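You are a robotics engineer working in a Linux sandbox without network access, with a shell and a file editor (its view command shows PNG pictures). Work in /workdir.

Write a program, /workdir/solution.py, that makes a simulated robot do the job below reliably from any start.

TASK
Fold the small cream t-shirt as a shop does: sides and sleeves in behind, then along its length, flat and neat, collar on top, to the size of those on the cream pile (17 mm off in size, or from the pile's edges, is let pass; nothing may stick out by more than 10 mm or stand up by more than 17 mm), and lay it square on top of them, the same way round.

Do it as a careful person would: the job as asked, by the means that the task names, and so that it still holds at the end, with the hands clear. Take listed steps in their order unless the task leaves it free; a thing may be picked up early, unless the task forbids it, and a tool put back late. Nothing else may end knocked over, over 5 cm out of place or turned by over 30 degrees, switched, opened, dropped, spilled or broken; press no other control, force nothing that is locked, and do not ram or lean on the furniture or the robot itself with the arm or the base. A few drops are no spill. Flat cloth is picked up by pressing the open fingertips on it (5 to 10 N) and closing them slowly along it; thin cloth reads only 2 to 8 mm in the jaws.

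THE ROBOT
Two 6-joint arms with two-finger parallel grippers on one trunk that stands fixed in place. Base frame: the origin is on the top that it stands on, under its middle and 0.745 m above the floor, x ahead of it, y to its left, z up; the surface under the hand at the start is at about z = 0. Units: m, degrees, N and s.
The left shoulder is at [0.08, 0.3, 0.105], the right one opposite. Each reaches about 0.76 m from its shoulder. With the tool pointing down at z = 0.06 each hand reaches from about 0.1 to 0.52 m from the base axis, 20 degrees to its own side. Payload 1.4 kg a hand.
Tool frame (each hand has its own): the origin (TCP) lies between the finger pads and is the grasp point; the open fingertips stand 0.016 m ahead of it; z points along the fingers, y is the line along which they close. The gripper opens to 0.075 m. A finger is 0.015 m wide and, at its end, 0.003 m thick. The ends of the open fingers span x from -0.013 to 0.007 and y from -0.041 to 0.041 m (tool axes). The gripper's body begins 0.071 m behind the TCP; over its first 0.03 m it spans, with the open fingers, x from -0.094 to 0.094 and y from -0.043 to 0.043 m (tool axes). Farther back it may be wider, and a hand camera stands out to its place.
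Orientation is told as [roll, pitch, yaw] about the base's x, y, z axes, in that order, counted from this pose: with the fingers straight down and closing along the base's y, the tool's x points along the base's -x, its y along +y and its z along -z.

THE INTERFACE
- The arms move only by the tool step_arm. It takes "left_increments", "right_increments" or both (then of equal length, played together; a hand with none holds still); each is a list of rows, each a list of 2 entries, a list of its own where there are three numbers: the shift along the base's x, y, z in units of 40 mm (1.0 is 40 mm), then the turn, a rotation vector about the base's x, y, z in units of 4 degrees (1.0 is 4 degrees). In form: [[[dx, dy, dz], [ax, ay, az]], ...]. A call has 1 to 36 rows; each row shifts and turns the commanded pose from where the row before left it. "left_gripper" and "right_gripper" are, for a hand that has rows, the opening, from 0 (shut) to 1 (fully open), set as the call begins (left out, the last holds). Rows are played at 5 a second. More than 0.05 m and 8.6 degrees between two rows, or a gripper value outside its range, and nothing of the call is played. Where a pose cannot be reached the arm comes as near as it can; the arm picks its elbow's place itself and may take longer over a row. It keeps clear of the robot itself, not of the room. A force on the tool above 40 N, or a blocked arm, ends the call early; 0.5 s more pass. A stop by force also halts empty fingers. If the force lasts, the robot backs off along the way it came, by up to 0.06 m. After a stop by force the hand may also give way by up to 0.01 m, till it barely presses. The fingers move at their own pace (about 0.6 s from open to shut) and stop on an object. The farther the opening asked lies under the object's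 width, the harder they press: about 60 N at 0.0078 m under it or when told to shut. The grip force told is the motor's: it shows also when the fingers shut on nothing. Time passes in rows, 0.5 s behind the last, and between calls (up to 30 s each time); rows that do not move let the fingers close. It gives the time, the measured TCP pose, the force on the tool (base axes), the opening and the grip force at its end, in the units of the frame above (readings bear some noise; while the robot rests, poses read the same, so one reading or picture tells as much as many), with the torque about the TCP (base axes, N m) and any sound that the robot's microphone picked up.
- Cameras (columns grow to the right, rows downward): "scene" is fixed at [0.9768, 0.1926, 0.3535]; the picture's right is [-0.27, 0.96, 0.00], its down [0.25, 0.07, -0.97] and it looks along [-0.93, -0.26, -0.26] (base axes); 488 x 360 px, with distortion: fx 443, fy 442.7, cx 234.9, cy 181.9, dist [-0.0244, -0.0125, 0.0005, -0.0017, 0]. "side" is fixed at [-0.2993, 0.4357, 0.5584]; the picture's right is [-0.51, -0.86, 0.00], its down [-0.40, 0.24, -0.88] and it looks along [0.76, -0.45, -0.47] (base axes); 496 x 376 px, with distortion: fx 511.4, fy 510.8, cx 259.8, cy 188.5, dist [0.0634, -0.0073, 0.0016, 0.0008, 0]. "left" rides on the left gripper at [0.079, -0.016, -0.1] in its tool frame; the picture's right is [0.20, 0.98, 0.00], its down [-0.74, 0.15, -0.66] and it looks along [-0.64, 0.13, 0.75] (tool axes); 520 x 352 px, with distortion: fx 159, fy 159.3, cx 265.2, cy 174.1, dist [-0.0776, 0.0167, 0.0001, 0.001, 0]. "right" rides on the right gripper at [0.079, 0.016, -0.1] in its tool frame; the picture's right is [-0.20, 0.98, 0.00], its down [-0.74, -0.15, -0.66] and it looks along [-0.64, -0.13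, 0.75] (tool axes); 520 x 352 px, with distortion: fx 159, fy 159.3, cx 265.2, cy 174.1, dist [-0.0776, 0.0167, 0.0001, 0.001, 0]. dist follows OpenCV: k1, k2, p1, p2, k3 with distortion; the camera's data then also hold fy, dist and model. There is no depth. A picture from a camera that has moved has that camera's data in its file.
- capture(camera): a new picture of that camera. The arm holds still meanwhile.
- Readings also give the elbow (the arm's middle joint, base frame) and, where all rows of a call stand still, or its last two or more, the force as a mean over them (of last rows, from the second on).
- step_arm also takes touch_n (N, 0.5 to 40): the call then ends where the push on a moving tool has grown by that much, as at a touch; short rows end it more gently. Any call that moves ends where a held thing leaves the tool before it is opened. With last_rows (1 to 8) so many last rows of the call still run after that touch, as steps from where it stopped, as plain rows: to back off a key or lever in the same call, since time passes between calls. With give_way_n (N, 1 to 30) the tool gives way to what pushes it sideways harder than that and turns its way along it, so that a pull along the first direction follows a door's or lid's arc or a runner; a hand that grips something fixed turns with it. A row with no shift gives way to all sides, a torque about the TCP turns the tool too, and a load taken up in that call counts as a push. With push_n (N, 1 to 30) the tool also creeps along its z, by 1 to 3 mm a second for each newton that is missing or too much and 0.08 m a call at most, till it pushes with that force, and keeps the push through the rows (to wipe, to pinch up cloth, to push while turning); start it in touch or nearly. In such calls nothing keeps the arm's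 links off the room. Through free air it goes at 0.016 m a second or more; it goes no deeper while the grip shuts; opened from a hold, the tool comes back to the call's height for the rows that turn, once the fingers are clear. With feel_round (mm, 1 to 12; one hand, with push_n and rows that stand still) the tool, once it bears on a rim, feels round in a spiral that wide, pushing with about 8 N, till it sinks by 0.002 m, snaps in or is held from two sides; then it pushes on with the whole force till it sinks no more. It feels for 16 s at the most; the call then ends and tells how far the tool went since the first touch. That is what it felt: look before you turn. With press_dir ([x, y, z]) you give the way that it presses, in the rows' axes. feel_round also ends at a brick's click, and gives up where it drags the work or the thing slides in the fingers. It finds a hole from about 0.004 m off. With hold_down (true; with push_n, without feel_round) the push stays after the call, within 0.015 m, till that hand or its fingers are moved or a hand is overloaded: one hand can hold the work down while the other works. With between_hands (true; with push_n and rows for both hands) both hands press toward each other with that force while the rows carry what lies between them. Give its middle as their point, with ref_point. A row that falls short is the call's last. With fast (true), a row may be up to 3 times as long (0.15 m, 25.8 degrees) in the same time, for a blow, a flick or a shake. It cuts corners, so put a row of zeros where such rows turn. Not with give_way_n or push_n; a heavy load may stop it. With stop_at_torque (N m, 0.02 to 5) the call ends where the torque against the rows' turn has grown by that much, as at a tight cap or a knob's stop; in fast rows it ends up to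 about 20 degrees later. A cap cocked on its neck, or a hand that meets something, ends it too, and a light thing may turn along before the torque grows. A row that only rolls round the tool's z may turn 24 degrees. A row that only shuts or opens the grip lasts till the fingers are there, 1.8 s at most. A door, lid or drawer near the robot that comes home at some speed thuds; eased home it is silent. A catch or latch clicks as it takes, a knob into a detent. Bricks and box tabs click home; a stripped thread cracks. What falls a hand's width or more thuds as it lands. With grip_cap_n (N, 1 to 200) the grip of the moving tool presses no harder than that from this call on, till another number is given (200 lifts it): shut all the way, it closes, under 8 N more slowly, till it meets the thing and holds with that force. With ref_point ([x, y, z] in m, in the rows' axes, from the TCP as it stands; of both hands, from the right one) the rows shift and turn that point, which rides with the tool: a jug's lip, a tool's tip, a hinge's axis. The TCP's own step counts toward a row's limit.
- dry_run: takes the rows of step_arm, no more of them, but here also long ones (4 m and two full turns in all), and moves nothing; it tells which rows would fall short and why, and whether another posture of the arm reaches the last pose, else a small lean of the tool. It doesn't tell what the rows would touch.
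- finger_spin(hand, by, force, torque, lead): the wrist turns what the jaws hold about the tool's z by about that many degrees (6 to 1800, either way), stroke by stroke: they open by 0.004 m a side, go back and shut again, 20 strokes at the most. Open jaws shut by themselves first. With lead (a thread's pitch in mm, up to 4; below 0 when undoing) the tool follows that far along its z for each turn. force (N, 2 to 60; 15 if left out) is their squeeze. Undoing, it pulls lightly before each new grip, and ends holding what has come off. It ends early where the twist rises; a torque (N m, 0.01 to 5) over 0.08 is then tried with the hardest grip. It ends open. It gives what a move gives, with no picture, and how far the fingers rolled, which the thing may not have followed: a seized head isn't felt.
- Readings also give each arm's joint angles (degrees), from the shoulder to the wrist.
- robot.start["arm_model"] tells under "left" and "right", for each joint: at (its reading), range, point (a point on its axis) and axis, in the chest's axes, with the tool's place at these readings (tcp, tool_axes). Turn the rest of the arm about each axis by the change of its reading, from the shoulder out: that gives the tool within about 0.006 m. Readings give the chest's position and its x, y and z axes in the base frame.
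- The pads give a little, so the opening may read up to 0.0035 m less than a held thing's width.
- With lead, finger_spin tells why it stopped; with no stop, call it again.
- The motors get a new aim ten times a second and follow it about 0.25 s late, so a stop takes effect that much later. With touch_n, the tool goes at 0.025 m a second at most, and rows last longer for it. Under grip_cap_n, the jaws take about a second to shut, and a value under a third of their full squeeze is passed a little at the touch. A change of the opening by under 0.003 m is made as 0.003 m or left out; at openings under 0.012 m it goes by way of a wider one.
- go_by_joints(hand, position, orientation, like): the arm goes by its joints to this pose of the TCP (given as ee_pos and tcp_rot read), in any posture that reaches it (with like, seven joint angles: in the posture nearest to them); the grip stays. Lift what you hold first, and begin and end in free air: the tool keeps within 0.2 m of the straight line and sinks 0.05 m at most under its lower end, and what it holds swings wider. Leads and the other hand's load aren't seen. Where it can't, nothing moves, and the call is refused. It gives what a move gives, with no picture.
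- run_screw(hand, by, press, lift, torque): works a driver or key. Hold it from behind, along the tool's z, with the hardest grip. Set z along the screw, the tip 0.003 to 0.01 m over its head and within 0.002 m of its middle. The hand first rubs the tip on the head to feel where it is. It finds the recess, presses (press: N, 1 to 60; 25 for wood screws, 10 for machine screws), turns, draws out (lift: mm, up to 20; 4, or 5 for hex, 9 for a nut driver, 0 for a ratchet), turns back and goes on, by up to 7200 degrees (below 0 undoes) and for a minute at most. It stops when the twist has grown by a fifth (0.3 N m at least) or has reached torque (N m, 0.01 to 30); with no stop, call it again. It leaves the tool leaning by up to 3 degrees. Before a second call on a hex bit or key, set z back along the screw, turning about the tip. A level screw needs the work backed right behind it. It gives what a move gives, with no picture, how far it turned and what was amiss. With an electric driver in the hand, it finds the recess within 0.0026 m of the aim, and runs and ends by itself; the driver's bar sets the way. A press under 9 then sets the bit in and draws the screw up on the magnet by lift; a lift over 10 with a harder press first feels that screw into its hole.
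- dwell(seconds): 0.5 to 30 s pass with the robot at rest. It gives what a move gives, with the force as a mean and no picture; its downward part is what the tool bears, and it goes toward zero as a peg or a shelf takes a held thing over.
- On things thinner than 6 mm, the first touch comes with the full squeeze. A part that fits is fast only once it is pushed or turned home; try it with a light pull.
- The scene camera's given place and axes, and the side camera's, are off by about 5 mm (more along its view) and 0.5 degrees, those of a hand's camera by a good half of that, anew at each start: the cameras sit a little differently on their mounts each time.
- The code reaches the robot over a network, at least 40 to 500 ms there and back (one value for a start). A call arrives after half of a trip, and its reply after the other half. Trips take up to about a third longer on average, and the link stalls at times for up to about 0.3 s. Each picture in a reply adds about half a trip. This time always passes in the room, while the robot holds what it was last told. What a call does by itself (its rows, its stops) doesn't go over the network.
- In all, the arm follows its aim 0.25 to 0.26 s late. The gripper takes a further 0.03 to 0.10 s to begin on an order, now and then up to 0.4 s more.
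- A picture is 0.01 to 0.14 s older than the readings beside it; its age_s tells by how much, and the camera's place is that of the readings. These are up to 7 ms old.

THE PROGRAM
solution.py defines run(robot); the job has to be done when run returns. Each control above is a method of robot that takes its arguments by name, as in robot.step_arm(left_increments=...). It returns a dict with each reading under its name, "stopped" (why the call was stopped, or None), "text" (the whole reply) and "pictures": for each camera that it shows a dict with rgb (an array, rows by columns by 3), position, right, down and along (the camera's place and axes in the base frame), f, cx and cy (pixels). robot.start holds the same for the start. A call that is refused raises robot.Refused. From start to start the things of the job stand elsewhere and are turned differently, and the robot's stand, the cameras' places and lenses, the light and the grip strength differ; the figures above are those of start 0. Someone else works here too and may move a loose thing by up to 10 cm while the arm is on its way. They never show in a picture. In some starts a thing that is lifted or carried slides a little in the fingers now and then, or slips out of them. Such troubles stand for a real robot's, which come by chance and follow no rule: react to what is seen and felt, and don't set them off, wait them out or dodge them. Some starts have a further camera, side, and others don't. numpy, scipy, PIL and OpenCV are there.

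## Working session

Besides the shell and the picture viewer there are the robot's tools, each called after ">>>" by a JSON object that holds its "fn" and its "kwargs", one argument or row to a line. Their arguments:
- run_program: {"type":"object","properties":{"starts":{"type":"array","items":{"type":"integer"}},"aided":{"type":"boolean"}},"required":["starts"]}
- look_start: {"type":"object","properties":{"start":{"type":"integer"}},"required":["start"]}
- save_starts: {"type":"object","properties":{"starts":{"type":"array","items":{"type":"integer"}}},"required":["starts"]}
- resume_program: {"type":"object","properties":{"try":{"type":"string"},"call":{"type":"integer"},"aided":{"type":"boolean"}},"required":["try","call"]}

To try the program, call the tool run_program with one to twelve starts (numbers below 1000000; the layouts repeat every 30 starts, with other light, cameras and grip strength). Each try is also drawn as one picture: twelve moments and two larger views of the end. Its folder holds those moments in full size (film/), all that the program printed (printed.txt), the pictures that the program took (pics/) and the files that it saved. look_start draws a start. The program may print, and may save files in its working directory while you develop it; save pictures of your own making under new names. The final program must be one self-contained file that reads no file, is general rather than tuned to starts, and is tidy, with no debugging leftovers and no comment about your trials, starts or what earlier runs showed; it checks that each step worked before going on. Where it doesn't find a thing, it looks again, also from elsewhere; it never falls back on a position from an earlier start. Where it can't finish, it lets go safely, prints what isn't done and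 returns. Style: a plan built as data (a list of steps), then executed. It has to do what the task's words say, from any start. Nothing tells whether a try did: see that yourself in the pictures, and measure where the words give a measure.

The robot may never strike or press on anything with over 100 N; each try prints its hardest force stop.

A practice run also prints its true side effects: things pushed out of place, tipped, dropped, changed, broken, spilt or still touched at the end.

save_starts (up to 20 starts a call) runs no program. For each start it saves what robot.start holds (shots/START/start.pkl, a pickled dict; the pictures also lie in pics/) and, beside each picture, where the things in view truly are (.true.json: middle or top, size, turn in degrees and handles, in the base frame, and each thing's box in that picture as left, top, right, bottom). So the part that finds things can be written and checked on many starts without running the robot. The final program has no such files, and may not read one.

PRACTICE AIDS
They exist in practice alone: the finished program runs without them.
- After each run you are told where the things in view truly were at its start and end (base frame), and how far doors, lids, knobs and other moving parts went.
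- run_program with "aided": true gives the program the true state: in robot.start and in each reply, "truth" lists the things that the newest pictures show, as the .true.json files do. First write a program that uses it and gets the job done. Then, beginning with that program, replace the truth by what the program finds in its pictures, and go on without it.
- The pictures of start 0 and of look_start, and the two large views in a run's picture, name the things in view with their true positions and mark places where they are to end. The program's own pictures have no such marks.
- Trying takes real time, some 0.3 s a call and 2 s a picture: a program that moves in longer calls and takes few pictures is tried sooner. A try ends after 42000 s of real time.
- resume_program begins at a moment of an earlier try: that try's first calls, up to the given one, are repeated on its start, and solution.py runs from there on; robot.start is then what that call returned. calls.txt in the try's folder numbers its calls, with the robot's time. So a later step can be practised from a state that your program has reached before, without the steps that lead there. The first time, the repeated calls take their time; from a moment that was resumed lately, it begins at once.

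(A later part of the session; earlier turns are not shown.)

```bash
cd /workdir && wc -l src/*.py && cat build.sh exp.sh && cat src/dev.py && cat src/p1.py
```

```text
    94 src/dev.py
    20 src/exp1.py
    23 src/exp2.py
    43 src/exp2b.py
    12 src/exp3.py
    12 src/exp4.py
    11 src/exp5.py
    34 src/exp6.py
    14 src/exp7.py
     4 src/exp8.py
     1 src/none.py
   295 src/p1.py
   521 src/p2.py
   746 src/p3.py
     1 src/vary.py
  1831 total
#!/bin/bash
cd /workdir/src
if [ "$1" = final ]; then cat p1.py p2.py p3.py > ../solution.py; else cat p1.py p2.py p3.py dev.py vary.py > ../solution.py; fi
python -c "import ast;ast.parse(open('/workdir/solution.py').read())"
#!/bin/bash
# exp.sh expfile 'python lines'
cd /workdir/src; { cat p1.py p2.py p3.py dev.py vary.py $1; echo "$2"; } > ../solution.py; python -c "import ast;ast.parse(open('/workdir/solution.py').read())"


# ================= development only
import os, pickle, time, traceback
np.set_printoptions(precision=1, suppress=True, linewidth=220)
START = int(os.getcwd().split('start')[-1].split('_')[0]) if 'start' in os.getcwd() else -1
_f = open('log.txt', 'w'); _t0 = time.time(); _J = []; _n = [0]; _views = []; _calls = []; _truth = []
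SNAP_STEPS = (10,)
def log(*a): print(*a, file=_f, flush=True)
def _wrap(cls, name, before=None, after=None):
    orig = getattr(cls, name)
    def f(self, *a, **k):
        if before: before(self, *a, **k)
        r = orig(self, *a, **k)
        if after: after(self, r, *a, **k)
        return r
    setattr(cls, name, f); return f
def _snap(tag, cams=('scene', 'side')):
    rig = _J[0].hands.rig
    for c in cams:
        try: r = rig.robot.capture(camera=c)
        except Exception: continue
        _n[0] += 1; cv2.imwrite('s%03d_%s_%s.jpg' % (_n[0], tag, c), r['pictures'][c]['rgb'][:, :, ::-1], [1, 93])
        if 'truth' in r: _truth.append((_n[0], tag, r['truth']))
def _before(rig, rows, **k): _calls.append(dict(q0=rig.q.copy(), pose0=list(rig.poses), trail=rig.trailing.copy(), rows=rows, k=k))
def _play(rig, ok, rows, **k):
    r = rig.reply; j = _J[0].hands; _calls[-1].update(q1=rig.q.copy(), pose1=list(rig.poses), ok=ok, text=r['text'])
    why = '' if ok else 'CUT %s ' % r['stopped'] + ' / '.join(l for l in r['text'].split('\n') if 'reach' in l or 'stop' in l or 'sound' in l)
    log('t%.0f w%.0f n%d' % (r['t'], time.time() - _t0, len(next(iter(rows.values())))), *('%s=%s' % (a[:4], b) for a, b in k.items() if a != 'press_dir'), 'tips', *(j.tips() * 1e3), 'gap', rig.gaps * 1e3, 'Fz', *[r[s + '_contact_force'][2] for s in SIDES], why)
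_wrap(Rig, 'play', before=_before, after=_play)
def _follow(rig, ok, path, **k):
    j = _J[0].hands; want = np.array([(lambda c: c[0] + c[1] @ FINGERTIP)(a.chain(q)) for a, q in zip(j.planner.true_arms, path[-1])])
    log('      miss', *((j.tips() - want) * 1e3), 'dq', np.degrees(np.abs(rig.q - path[-1]).max(1)))
    _calls[-1]['path'] = np.array(path)
    if rig.gaps.max() < 0.015 and _step_now[0] in SNAP_STEPS and len(path) + _step_now[0] > 8: _snap('held')
_wrap(Rig, 'follow', after=_follow)
_wrap(Hands, 'let_go', after=lambda j, r, fold, spots: len(spots) == 1 and _snap('gone'))
def _overlay(W, v, things, z=2):
    im = v.lens['rgb']; im = np.clip(im * (235 / np.percentile(im, 97)), 0, 255).astype(np.uint8)[:, :, ::-1]; im = cv2.resize(im, None, fx=z, fy=z, interpolation=cv2.INTER_CUBIC)
    for t in things:
        seen = W.edges(v, t, np.arange(-2, 2.1))[3]
        for p, s in zip(v.project(t.outline(None, v.place)), seen): cv2.circle(im, tuple(np.round((p + .5) * z - .5).astype(int).tolist()), 2, (0, 200, 0) if s else (0, 0, 255), -1)
        for p in t.marks(v)[1]: cv2.circle(im, tuple(np.round((p + .5) * z - .5).astype(int).tolist()), 3, (255, 255, 0), 1)
    return im
def _obs(W, shares, v, things, **k):
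    _n[0] += 1; cv2.imwrite('s%03d_fit_%s.jpg' % (_n[0], v.side), _overlay(W, v, things), [1, 85])
    rot, sh = W.correction(v.side, v.q); tip = rot @ (v.tcp + v.tool @ FINGERTIP) + sh; s = W.shirt.values
    log('   fit%d' % _n[0], v.side[0], np.array(shares) * 100, 'tip own', _J[0].work.own(tip) * 1e3, 'z%.1f' % (tip[2] * 1e3), 'marks', len(_J[0].work.marks(v)[0]), 'shirt', _J[0].work.values[:3] * [1e3, 1e3, 57.3], _J[0].work.values[3:] * 1e3 if W.shirt.folded else '', 'pile', W.pile.values * [1e3, 1e3, 57.3, 1e3])
    _views.append(dict(n=_n[0], pic=v.lens, side=v.side, q=v.q, tcp=v.tcp, tool=v.tool, gap=v.gap, place=v.place, axes=v.axes, read_place=v.read_place, obstacles=v.obstacles, shirt=s.copy(), folded=list(W.shirt.folded), pile=W.pile.values.copy(), packet=W.packet.values.copy(), at=_step_now[0], shares=shares))
_wrap(World, 'observe', after=_obs)
_wrap(Job, '__init__', after=lambda j, r, robot: _J.append(j))
def _top(j, r, goals):
    for v in r:
        j.world.settle(v); _views.append(dict(n=-_n[0], step=_step_now[0], pic=v.lens, side=v.side, q=v.q, tcp=v.tcp, tool=v.tool, gap=v.gap, place=v.place, axes=v.axes, read_place=v.read_place, obstacles=v.obstacles, shirt=j.world.shirt.values.copy(), folded=list(j.world.shirt.folded), pile=j.world.pile.values.copy()))
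_wrap(Hands, 'look_from', after=_top); _step_now = [0]; _count = [0]
class _Robot:
    def __init__(s, robot, start): s.robot, s.start, s.Refused = robot, start, robot.Refused
    def __getattr__(s, name):
        def f(**k): _count[0] += 1; return getattr(s.robot, name)(**k)
        return f
def _save(j, i):
    W, g = j.world, j.hands.rig
    pickle.dump(dict(start=dict(g.robot.start), mean=W.mean, cov=W.cov, last_q=W.last_q, folded=j.shirt.folded, extent=j.shirt.extent, apart=j.planner.apart, print_image=j.shirt.print_image, trailing=g.trailing, lens=g.lens_shifts, reply={k: v for k, v in g.reply.items() if k != 'pictures'}, room=j.room, count=_count[0], packed=j.work is j.packet), open('job%d.pkl' % i, 'wb'))
def _load(j, S):
    W, g = j.world, j.hands.rig
    W.adopt(S['mean']); W.cov, W.last_q, j.shirt.folded, j.shirt.print_image, g.trailing, g.lens_shifts = (S[k] for k in ('cov', 'last_q', 'folded', 'print_image', 'trailing', 'lens'))
    j.shirt.extent = S.get('extent', Shirt.LENGTH); j.planner.apart = S.get('apart', 0); j.room = S.get('room', .475 if abs(j.pile.values[1]) < .32 else .515); j.shirt.retrace(); g.read(S['reply']); j.planner.true_arms = [W.true_arm(s) for s in SIDES]; j.keep_clear_of_pile(); j.work = j.packet if S['packed'] else j.shirt; j.work.found = j.pile.found = True; _count[0] = S['count']
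def _step(i, name, fn):
    def f(job, **k):
        if i < _first[0]: return
        if i in (3, 5, 7, 9, 10, 11) and not os.path.exists('job%d.pkl' % i): _save(job, i)
        _step_now[0] = i; log('==', i, name, 'call', _count[0])
        try: return fn(job, **k)
        except Failed as e: log('TROUBLE', repr(e)); print('trouble', i, e); raise
        finally:
            if i == len(PLAN) - 1: _snap('end')
            elif i in (2, 4, 6, 8, 9): _snap('fold')
    return f
PLAN[:] = [Step(n, _step(i, n, f), a) for i, (n, f, a) in enumerate(PLAN)]
_wrap(Hands, 'scoop', after=lambda h, r, *a: _snap('grip', ('left', 'right')))
_run = run; _first = [0]; RESUME = None
def run(robot):
    global START
    start = robot.start
    if RESUME:
        S = pickle.load(open('/workdir/runs/%s/job%d.pkl' % RESUME[:2], 'rb')); start = S['start']; _first[0] = RESUME[-1]; START = 'R'
        _wrap(Job, '__init__', after=lambda j, r, robot: _load(j, S))
    for k, v in VARY.get(START, {}).items(): setattr(globals()[k.split('.')[0]], k.split('.')[1], v)
    log('start', START, RESUME, VARY.get(START))
    for t in start.get('truth', []):
        if 'shirt' in t['name']: log('   truth', {k: v for k, v in t.items() if k in ('centre', 'yaw', 'neck', 'own_corners')})
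    try: _run(_Robot(robot, start))
    except Exception: log(traceback.format_exc()); print(traceback.format_exc()[-400:])
    pickle.dump(dict(cams={c: {k: np.array(v) for k, v in p.items() if k != 'rgb'} for c, p in start['pictures'].items()}, views=_views, calls=_calls, truth=_truth, start={k: v for k, v in start.items() if k != 'pictures'}), open('views.pkl', 'wb'))
"""Fold the cream t-shirt as a shop does and lay it on the cream pile.

Both hands pinch the cloth on a fold line, lift it until it hangs, and sweep it
down so that the hanging part goes underneath: first each side with its sleeve,
then the hem. The middle is then drawn on over the hem, which rolls the fold up
to half the length. Last, a finger slides under each side of the folded shirt to
carry it to the pile. The hand cameras are matched against the outlines of shirt
and pile, which tells both where these are and where the fingertips truly are.
"""
import copy
import itertools
from collections import namedtuple

import cv2
import numpy as np
from scipy.linalg import block_diag
from scipy.ndimage import map_coordinates
from scipy.spatial.transform import Rotation

SIDES = ("left", "right")
UP = np.array([0.0, 0.0, 1.0])
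TOOL_X, TOOL_Y, TOOL_Z = np.eye(3)
TOOL_DOWN = np.diag([-1.0, 1.0, -1.0])
FINGERTIP = np.array([-0.003, 0.0, 0.016])
TIP_CORNERS = np.array([(-0.006, 0.0, 0.016), (0.007, 0.0, 0.016)])
LENS = np.array([0.079, 0.0, -0.1])
FULL_GAP = 0.075


class Failed(Exception):
    """A step did not work and cannot be put right."""


class Setback(Failed):
    """A step did not work, but may after a new look round, from so many steps back."""

    def __init__(self, reason, steps_back=0):
        super().__init__(reason)
        self.steps_back = steps_back


def unit(vector):
    return vector / np.linalg.norm(vector, axis=-1, keepdims=True)


def turn(rotvec):
    return Rotation.from_rotvec(rotvec).as_matrix()


def turn_between(first, second):
    return Rotation.from_matrix(second @ np.swapaxes(first, -1, -2)).as_rotvec()


def heading(angle):
    return np.array([np.cos(angle), np.sin(angle), 0.0])


# ---------------------------------------------------------------- kinematics

class Arm:
    """One arm's kinematics, and the balls that stand for its bulk."""

    JOINTS = [0, 1, 3, 4, 5, 6]
    # Link, place in the link's axes and radius (mm), from the foot outward.
    BALLS = np.array([
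        (0, 29, 0, 0, 55), (1, 3, 10, 0, 58), (1, 2, 67, -2, 45), (1, 0, 125, -2, 41), (1, 0, 199, 2, 48),
        (1, 9, 257, -3, 53), (1, -14, 262, 1, 48), (2, 28, 35, -43, 59), (2, -26, 31, -48, 60), (2, 0, 85, -42, 47),
        (2, 0, 141, -31, 41), (2, 0, 195, -14, 42), (2, 0, 251, 4, 53), (3, 0, 87, -24, 40), (3, 0, 86, 20, 34),
        (4, -42, 3, 0, 37), (4, -32, 27, -4, 27), (5, -85, 45, -62, 13), (5, -85, -45, -62, 13), (5, -45, 0, -80, 25),
        (5, -8, 45, -64, 20), (5, -8, -45, -64, 20), (5, 34, -13, -124, 8), (5, 88, -17, -110, 17),
        (5, -10, 0, -37, 24), (5, -3, 0, 0, 20)])
    LINKS, OFFSETS, RADII = BALLS[:, 0], BALLS[:, 1:4] / 1000, BALLS[:, 4] / 1000
    UPPER, WRIST = LINKS <= 1, LINKS >= 3

    def __init__(self, start, side):
        model, chest = start["arm_model"][side], np.array(start["chest position"])
        self.sign = 1.0 if side == "left" else -1.0
        self.rest = np.radians(np.array(model["at"])[self.JOINTS])
        self.low, self.high = np.radians(np.array(model["range"])[self.JOINTS]).T
        self.points = np.array(model["point"])[self.JOINTS] + chest
        self.axes = unit(np.array(model["axis"])[self.JOINTS])
        self.tcp = np.array(model["tcp"]) + chest
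        self.tool = Rotation.from_matrix(np.array(model["tool_axes"]).T).as_matrix()

    def flawed(self, flaws):
        """A copy with a small turn and shift before each joint and before the tool, and six errors of angle."""
        arm, rot, shift, places, rots = copy.copy(self), np.eye(3), 0.0, [], []
        twists = flaws[:42].reshape(7, 6)
        for pivot, small_turn, small_shift in zip([*self.points, self.tcp], turn(twists[:, :3]), twists[:, 3:]):
            places.append(rot @ (pivot + small_shift) + shift)
            rot = rot @ small_turn
            shift = places[-1] - rot @ pivot
            rots.append(rot)
        arm.points, arm.tcp, arm.tool = np.array(places[:6]), places[6], rot @ self.tool
        arm.axes = np.einsum("kij,kj->ki", rots[:6], self.axes)
        arm.rest = self.rest - flaws[42:]
        return arm

    def chain(self, q):
        """TCP, tool axes, joint points and joint axes for joint angles of shape (..., 6)."""
        rot, shift = np.broadcast_to(np.eye(3), q.shape[:-1] + (3, 3)), 0.0
        points, axes = [], []
        for k, cross in enumerate(np.cross(np.eye(3), self.axes[:, None])):
            points.append(rot @ self.points[k] + shift)
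            axes.append(rot @ self.axes[k])
            angle = (q[..., k] - self.rest[k])[..., None, None]
            rot = rot @ (np.eye(3) + np.sin(angle) * cross + (1 - np.cos(angle)) * (cross @ cross))
            shift = points[k] - rot @ self.points[k]
        return rot @ self.tcp + shift, rot @ self.tool, np.stack(points, -2), np.stack(axes, -2)

    def angles_for(self, tcp, tool, q):
        """Joint angles near q that give this pose."""
        for _ in range(6):
            here, axes_here, points, axes = self.chain(q)
            jacobian = np.vstack([np.cross(axes, here - points).T, axes.T])
            error = np.r_[tcp - here, turn_between(axes_here, tool)]
            q = q + np.linalg.solve(jacobian.T @ jacobian + 1e-5 * np.eye(6), jacobian.T @ error)
        return q

    def balls(self, chain):
        tcp, tool, points, axes = chain
        pivots = axes[..., :5, :] * np.array([self.sign, 1, 1, 1, self.sign])[:, None]
        across = unit(np.cross(pivots, np.diff(points, axis=-2)))
        frames = np.stack([pivots, np.cross(across, pivots), across], -1)
        frames = np.concatenate([frames, tool[..., None, :, :] * [1, self.sign, 1]], -3)[..., self.LINKS, :, :]
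        origins = np.concatenate([points[..., :5, :], tcp[..., None, :]], -2)[..., self.LINKS, :]
        return origins + np.einsum("...ij,...j->...i", frames, self.OFFSETS)


# ------------------------------------------------------------------ postures

# A point of the tool is to be at a place, give or take slack. Each aim is
# (axis of the tool, direction in the room, wanted cosine between them, slack).
Goal = namedtuple("Goal", "point place slack aims")


def grip_goal(place, ridge, outward, point, lean=0.0, slack=0.002, slant=(0.0, 0.0), up=UP,
              level=0.35, square=0.25, upright=0.6):
    """That point of the fingers at place, closing across ridge, the wrist leaning outward by lean degrees.

    slant is how far the closing line and the fingers point along ridge. square and upright are
    the slacks of these two, and level is that of the lean.
    """
    fingers = -np.cos(np.radians(lean)) * up - np.sin(np.radians(lean)) * outward
    return Goal(point, place, slack,
                [(TOOL_Y, ridge, slant[0], square), (TOOL_Y, fingers, 0.0, level),
                 (TOOL_Z, ridge, slant[1], upright), (TOOL_Z, fingers, 1.0, 0.6)])


def look_goal(target, height, wide, aside=0.0):
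    """The camera looking at target from that height and that shift aside, the wide side of its view along wide."""
    clear_view, sight = unit(np.array([-0.24, 0.0, 1.0])), -unit(height * UP + aside)
    return Goal(LENS, target + height * UP + aside, 0.03,
                [(clear_view, np.cross(wide, sight), 0.0, 0.06), (clear_view, wide, 0.0, 0.35),
                 (TOOL_X, wide, 0.0, 0.3), (TOOL_Z, sight, 1.0, 0.5)])


class Planner:
    """Finds joint angles for both arms along a row of waypoints by least squares."""

    MAST = np.array([(-0.08 * z, 0.0, z) for z in (0.025, 0.085, 0.14, 0.2, 0.26, 0.32)])
    MAST_RADII = np.array([0.06, 0.04, 0.026, 0.025, 0.025, 0.025])
    JOINT_MARGIN = np.radians([8, 8, 30, 4, 15, 6])
    RAISE = np.radians([0, -15, -10, 0, 0])
    ROOM = 0.44

    def __init__(self, arms):
        self.arms = self.true_arms = arms
        self.pile = None
        self.bounds = [-self.ROOM, self.ROOM]
        self.wariness = self.apart = 0.0

    def hindrances(self, q, true_balls, floor):
        """How far the arms come too near their limits, themselves and the room, in units of slack."""
        def gaps(first, second, first_radii, second_radii):
            squares = (first ** 2).sum(-1)[..., None] + (second ** 2).sum(-1)[..., None, :]
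            squares = squares - 2 * first @ np.swapaxes(second, -1, -2)
            return (np.sqrt(np.maximum(squares, 1e-9)) - second_radii).min(-1) - first_radii

        radii, upper, wrist = Arm.RADII, Arm.UPPER, Arm.WRIST
        read_balls = [arm.balls(arm.chain(q[..., k, :])) for k, arm in enumerate(self.arms)]
        near = [room + self.apart + self.wariness - gaps(*balls, radii, radii)
                for room, balls in ((0.016, read_balls), (0.008, true_balls))]
        margin = radii[wrist] + 0.008
        margin[-1] = -0.02
        for k, arm in enumerate(self.arms):
            read, true = read_balls[k], true_balls[k][..., wrist, :]
            for others, sizes in ((read[..., upper, :], radii[upper]), (self.MAST, self.MAST_RADII)):
                near.append(0.01 + self.wariness - gaps(read[..., wrist, :], others, radii[wrist], sizes))
            near.append(np.maximum(margin, radii[wrist] + floor[:, None]) - true[..., 2])
            sideways = true_balls[k][..., 1]
            near.append(np.maximum(sideways - self.bounds[1], self.bounds[0] - sideways) + radii)
            if self.pile is not None:
                near.append(np.maximum(margin, radii[wrist] + floor[:, None] / 2) - self.pile.distance(true))
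            angles = q[..., k, :]
            beyond = np.maximum(arm.low - angles, angles - arm.high) + self.JOINT_MARGIN
            near.append(0.15 * beyond + self.wariness / 2)
        return np.maximum(np.concatenate(near, -1), 0) / 0.004

    def terms(self, q, wishes, floor):
        """Residuals of each waypoint, what is to change little between waypoints, and what over the whole way."""
        points, places, slacks, axes, directions, cosines, aim_slacks, span, twist = wishes
        chains = [arm.chain(q[..., k, :]) for k, arm in enumerate(self.true_arms)]
        tcp, tool = (np.stack([chain[i] for chain in chains], -2 - i) for i in (0, 1))
        there = tcp + np.einsum("...ij,...j->...i", tool, points)
        aims = (np.einsum("...ij,...tj,...ti->...t", tool, axes, directions) - cosines) / aim_slacks
        line = there[..., 0, :] - there[..., 1, :]
        stretch = span * (np.linalg.norm(line, axis=-1) - np.linalg.norm(places[:, 0] - places[:, 1], axis=-1)) / 0.001
        flat = q.shape[:-2] + (-1,)
        between_tips = unit(np.diff(tcp + tool @ FINGERTIP, axis=-2)[..., 0, :])
        line_in_hands = np.einsum("...kij,...i->...kj", tool, between_tips).reshape(flat)
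        balls = [arm.balls(chain) for arm, chain in zip(self.arms, chains)]
        residuals = [((there - places) / slacks).reshape(flat), aims.reshape(flat), stretch[..., None],
                     self.hindrances(q, balls, floor)]
        steady = [q.reshape(flat) / 0.5, tool.reshape(flat) / 0.45, tcp.reshape(flat) / 0.3, line_in_hands / twist]
        return np.concatenate(residuals, -1), np.concatenate(steady, -1), line_in_hands / max(twist, 0.5)

    def solve(self, waypoints, q, floor=-1.0, fixed=(), twist=None, rounds=40):
        """Joint angles (waypoints, 2, 6) near the guess q, and their cost. Waypoints in fixed stay as guessed.

        With twist the hands hold cloth between them: they keep their distance, and each turns against
        the line between them by about that little from one waypoint to the next.
        """
        count = len(waypoints)
        free = Goal(FINGERTIP, UP, 1e3, [(TOOL_Z, UP, 0.0, 1e3)] * 4)
        goals = [[waypoint.get(side, free) for side in SIDES] for waypoint in waypoints]
        wishes = [np.array([[goal[i] * np.ones(3) for goal in pair] for pair in goals]) for i in range(3)]
        wishes += [np.array([[[aim[i] for aim in goal.aims] for goal in pair] for pair in goals]) for i in range(4)]
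        wishes += [np.array([bool(twist and waypoint) for waypoint in waypoints]), twist or np.inf]
        floor = np.ones(count) * floor
        loose = np.ones((count, 12), bool)
        loose[list(fixed)] = False
        loose = loose.ravel()
        nudges = np.vstack([np.zeros(12), 1e-4 * np.eye(12)]).reshape(13, 1, 2, 6)

        def linearise(q):
            parts = self.terms(q + nudges, wishes, floor)
            blocks = np.eye(count), np.diff(np.eye(count), axis=0), np.eye(count) - np.eye(count)[0]
            jacobian = [np.einsum("ab,jbm->ambj", block, (part[1:] - part[0]) / 1e-4).reshape(-1, 12 * count)
                        for block, part in zip(blocks, parts)]
            residual = np.concatenate([(block @ part[0]).ravel() for block, part in zip(blocks, parts)])
            live = residual != 0
            return residual[live], np.vstack(jacobian)[live][:, loose]

        damping = 30.0
        residual, jacobian = linearise(q)
        for _ in range(rounds):
            step = np.zeros(12 * count)
            step[loose] = -np.linalg.solve(jacobian.T @ jacobian + damping * np.eye(loose.sum()), jacobian.T @ residual)
            trial = q + np.clip(step, -0.4, 0.4).reshape(q.shape)
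            outcome = linearise(trial)
            gain = residual @ residual - outcome[0] @ outcome[0]
            if gain > 0:
                q, (residual, jacobian), damping = trial, outcome, damping / 3
                if gain < 0.01 and damping < 10:
                    break
            else:
                damping = damping * 5 + 1
        return q, residual @ residual

    def guesses(self, waypoints, side, spins):
        """First guesses for one arm: one for each way round that the hand could take."""
        arm = self.arms[SIDES.index(side)]
        places = np.array([waypoint[side].place for waypoint in waypoints]) - arm.points[0]
        reach = np.clip(np.hypot(places[:, 0], places[:, 1]), 0.15, 0.7)
        q = np.tile(np.radians([0.0, 0.0, 0.0, 50.0, 90.0, 0.0]), (len(waypoints), 1))
        q[:, 0] = np.arctan2(places[:, 1], places[:, 0]) * arm.axes[0, 2]
        q[:, 1] = np.radians(np.interp(reach, [0.15, 0.4, 0.7], [-25, 15, 55]))
        q[:, 2] = np.radians(np.interp(reach, [0.15, 0.4, 0.7], [130, 90, 45]))
        return [q + np.radians([0, 0, 0, 0, 0, spin]) for spin in spins]

    def best(self, waypoints, twist=None, near=None, spins=(-70, 70)):
        """The cheapest solution over the ways round that the hands could take, favouring a posture if given."""
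        starts = itertools.product(*[self.guesses(waypoints, side, spins) for side in SIDES])
        tries = [self.solve(waypoints, np.stack(start, 1), twist=twist, rounds=18) for start in starts]
        costs = [cost + (0 if near is None else 0.5 * np.sum((q[0] - near) ** 2)) for q, cost in tries]
        return self.solve(waypoints, tries[np.argmin(costs)][0], twist=twist)

    def transit(self, first, last, least_share=0.0):
        """A way through free air between two postures; where it must, by a detour toward the resting posture."""
        ways = []
        for share in (least_share, 0.6, 1.0):
            via = (first + last) / 2
            via[:, :5] += share * (np.array([arm.rest[:5] for arm in self.arms]) + self.RAISE - via[:, :5])
            legs = [np.linspace(one, other, int(np.clip(np.abs(other - one).max() / 0.15, 1, 7)) + 1)
                    for one, other in ((first, via), (via, last))]
            q = np.concatenate([legs[0], legs[1][1:]])
            q = self.solve([{}] * len(q), q, floor=0.06, fixed=(0, -1), rounds=25)[0]
            fine = np.linspace(q[:-1], q[1:], 5, axis=1).reshape(-1, 2, 6)
            balls = [arm.balls(arm.chain(fine[:, k])) for k, arm in enumerate(self.true_arms)]
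            near = self.hindrances(fine, balls, np.full(len(fine), -1.0))
            ways.append(((near - np.maximum(near[0], near[-1])).max(), q[1:]))
            if ways[-1][0] < 1.5:
                break
        return min(ways, key=lambda way: way[0])[1]
```

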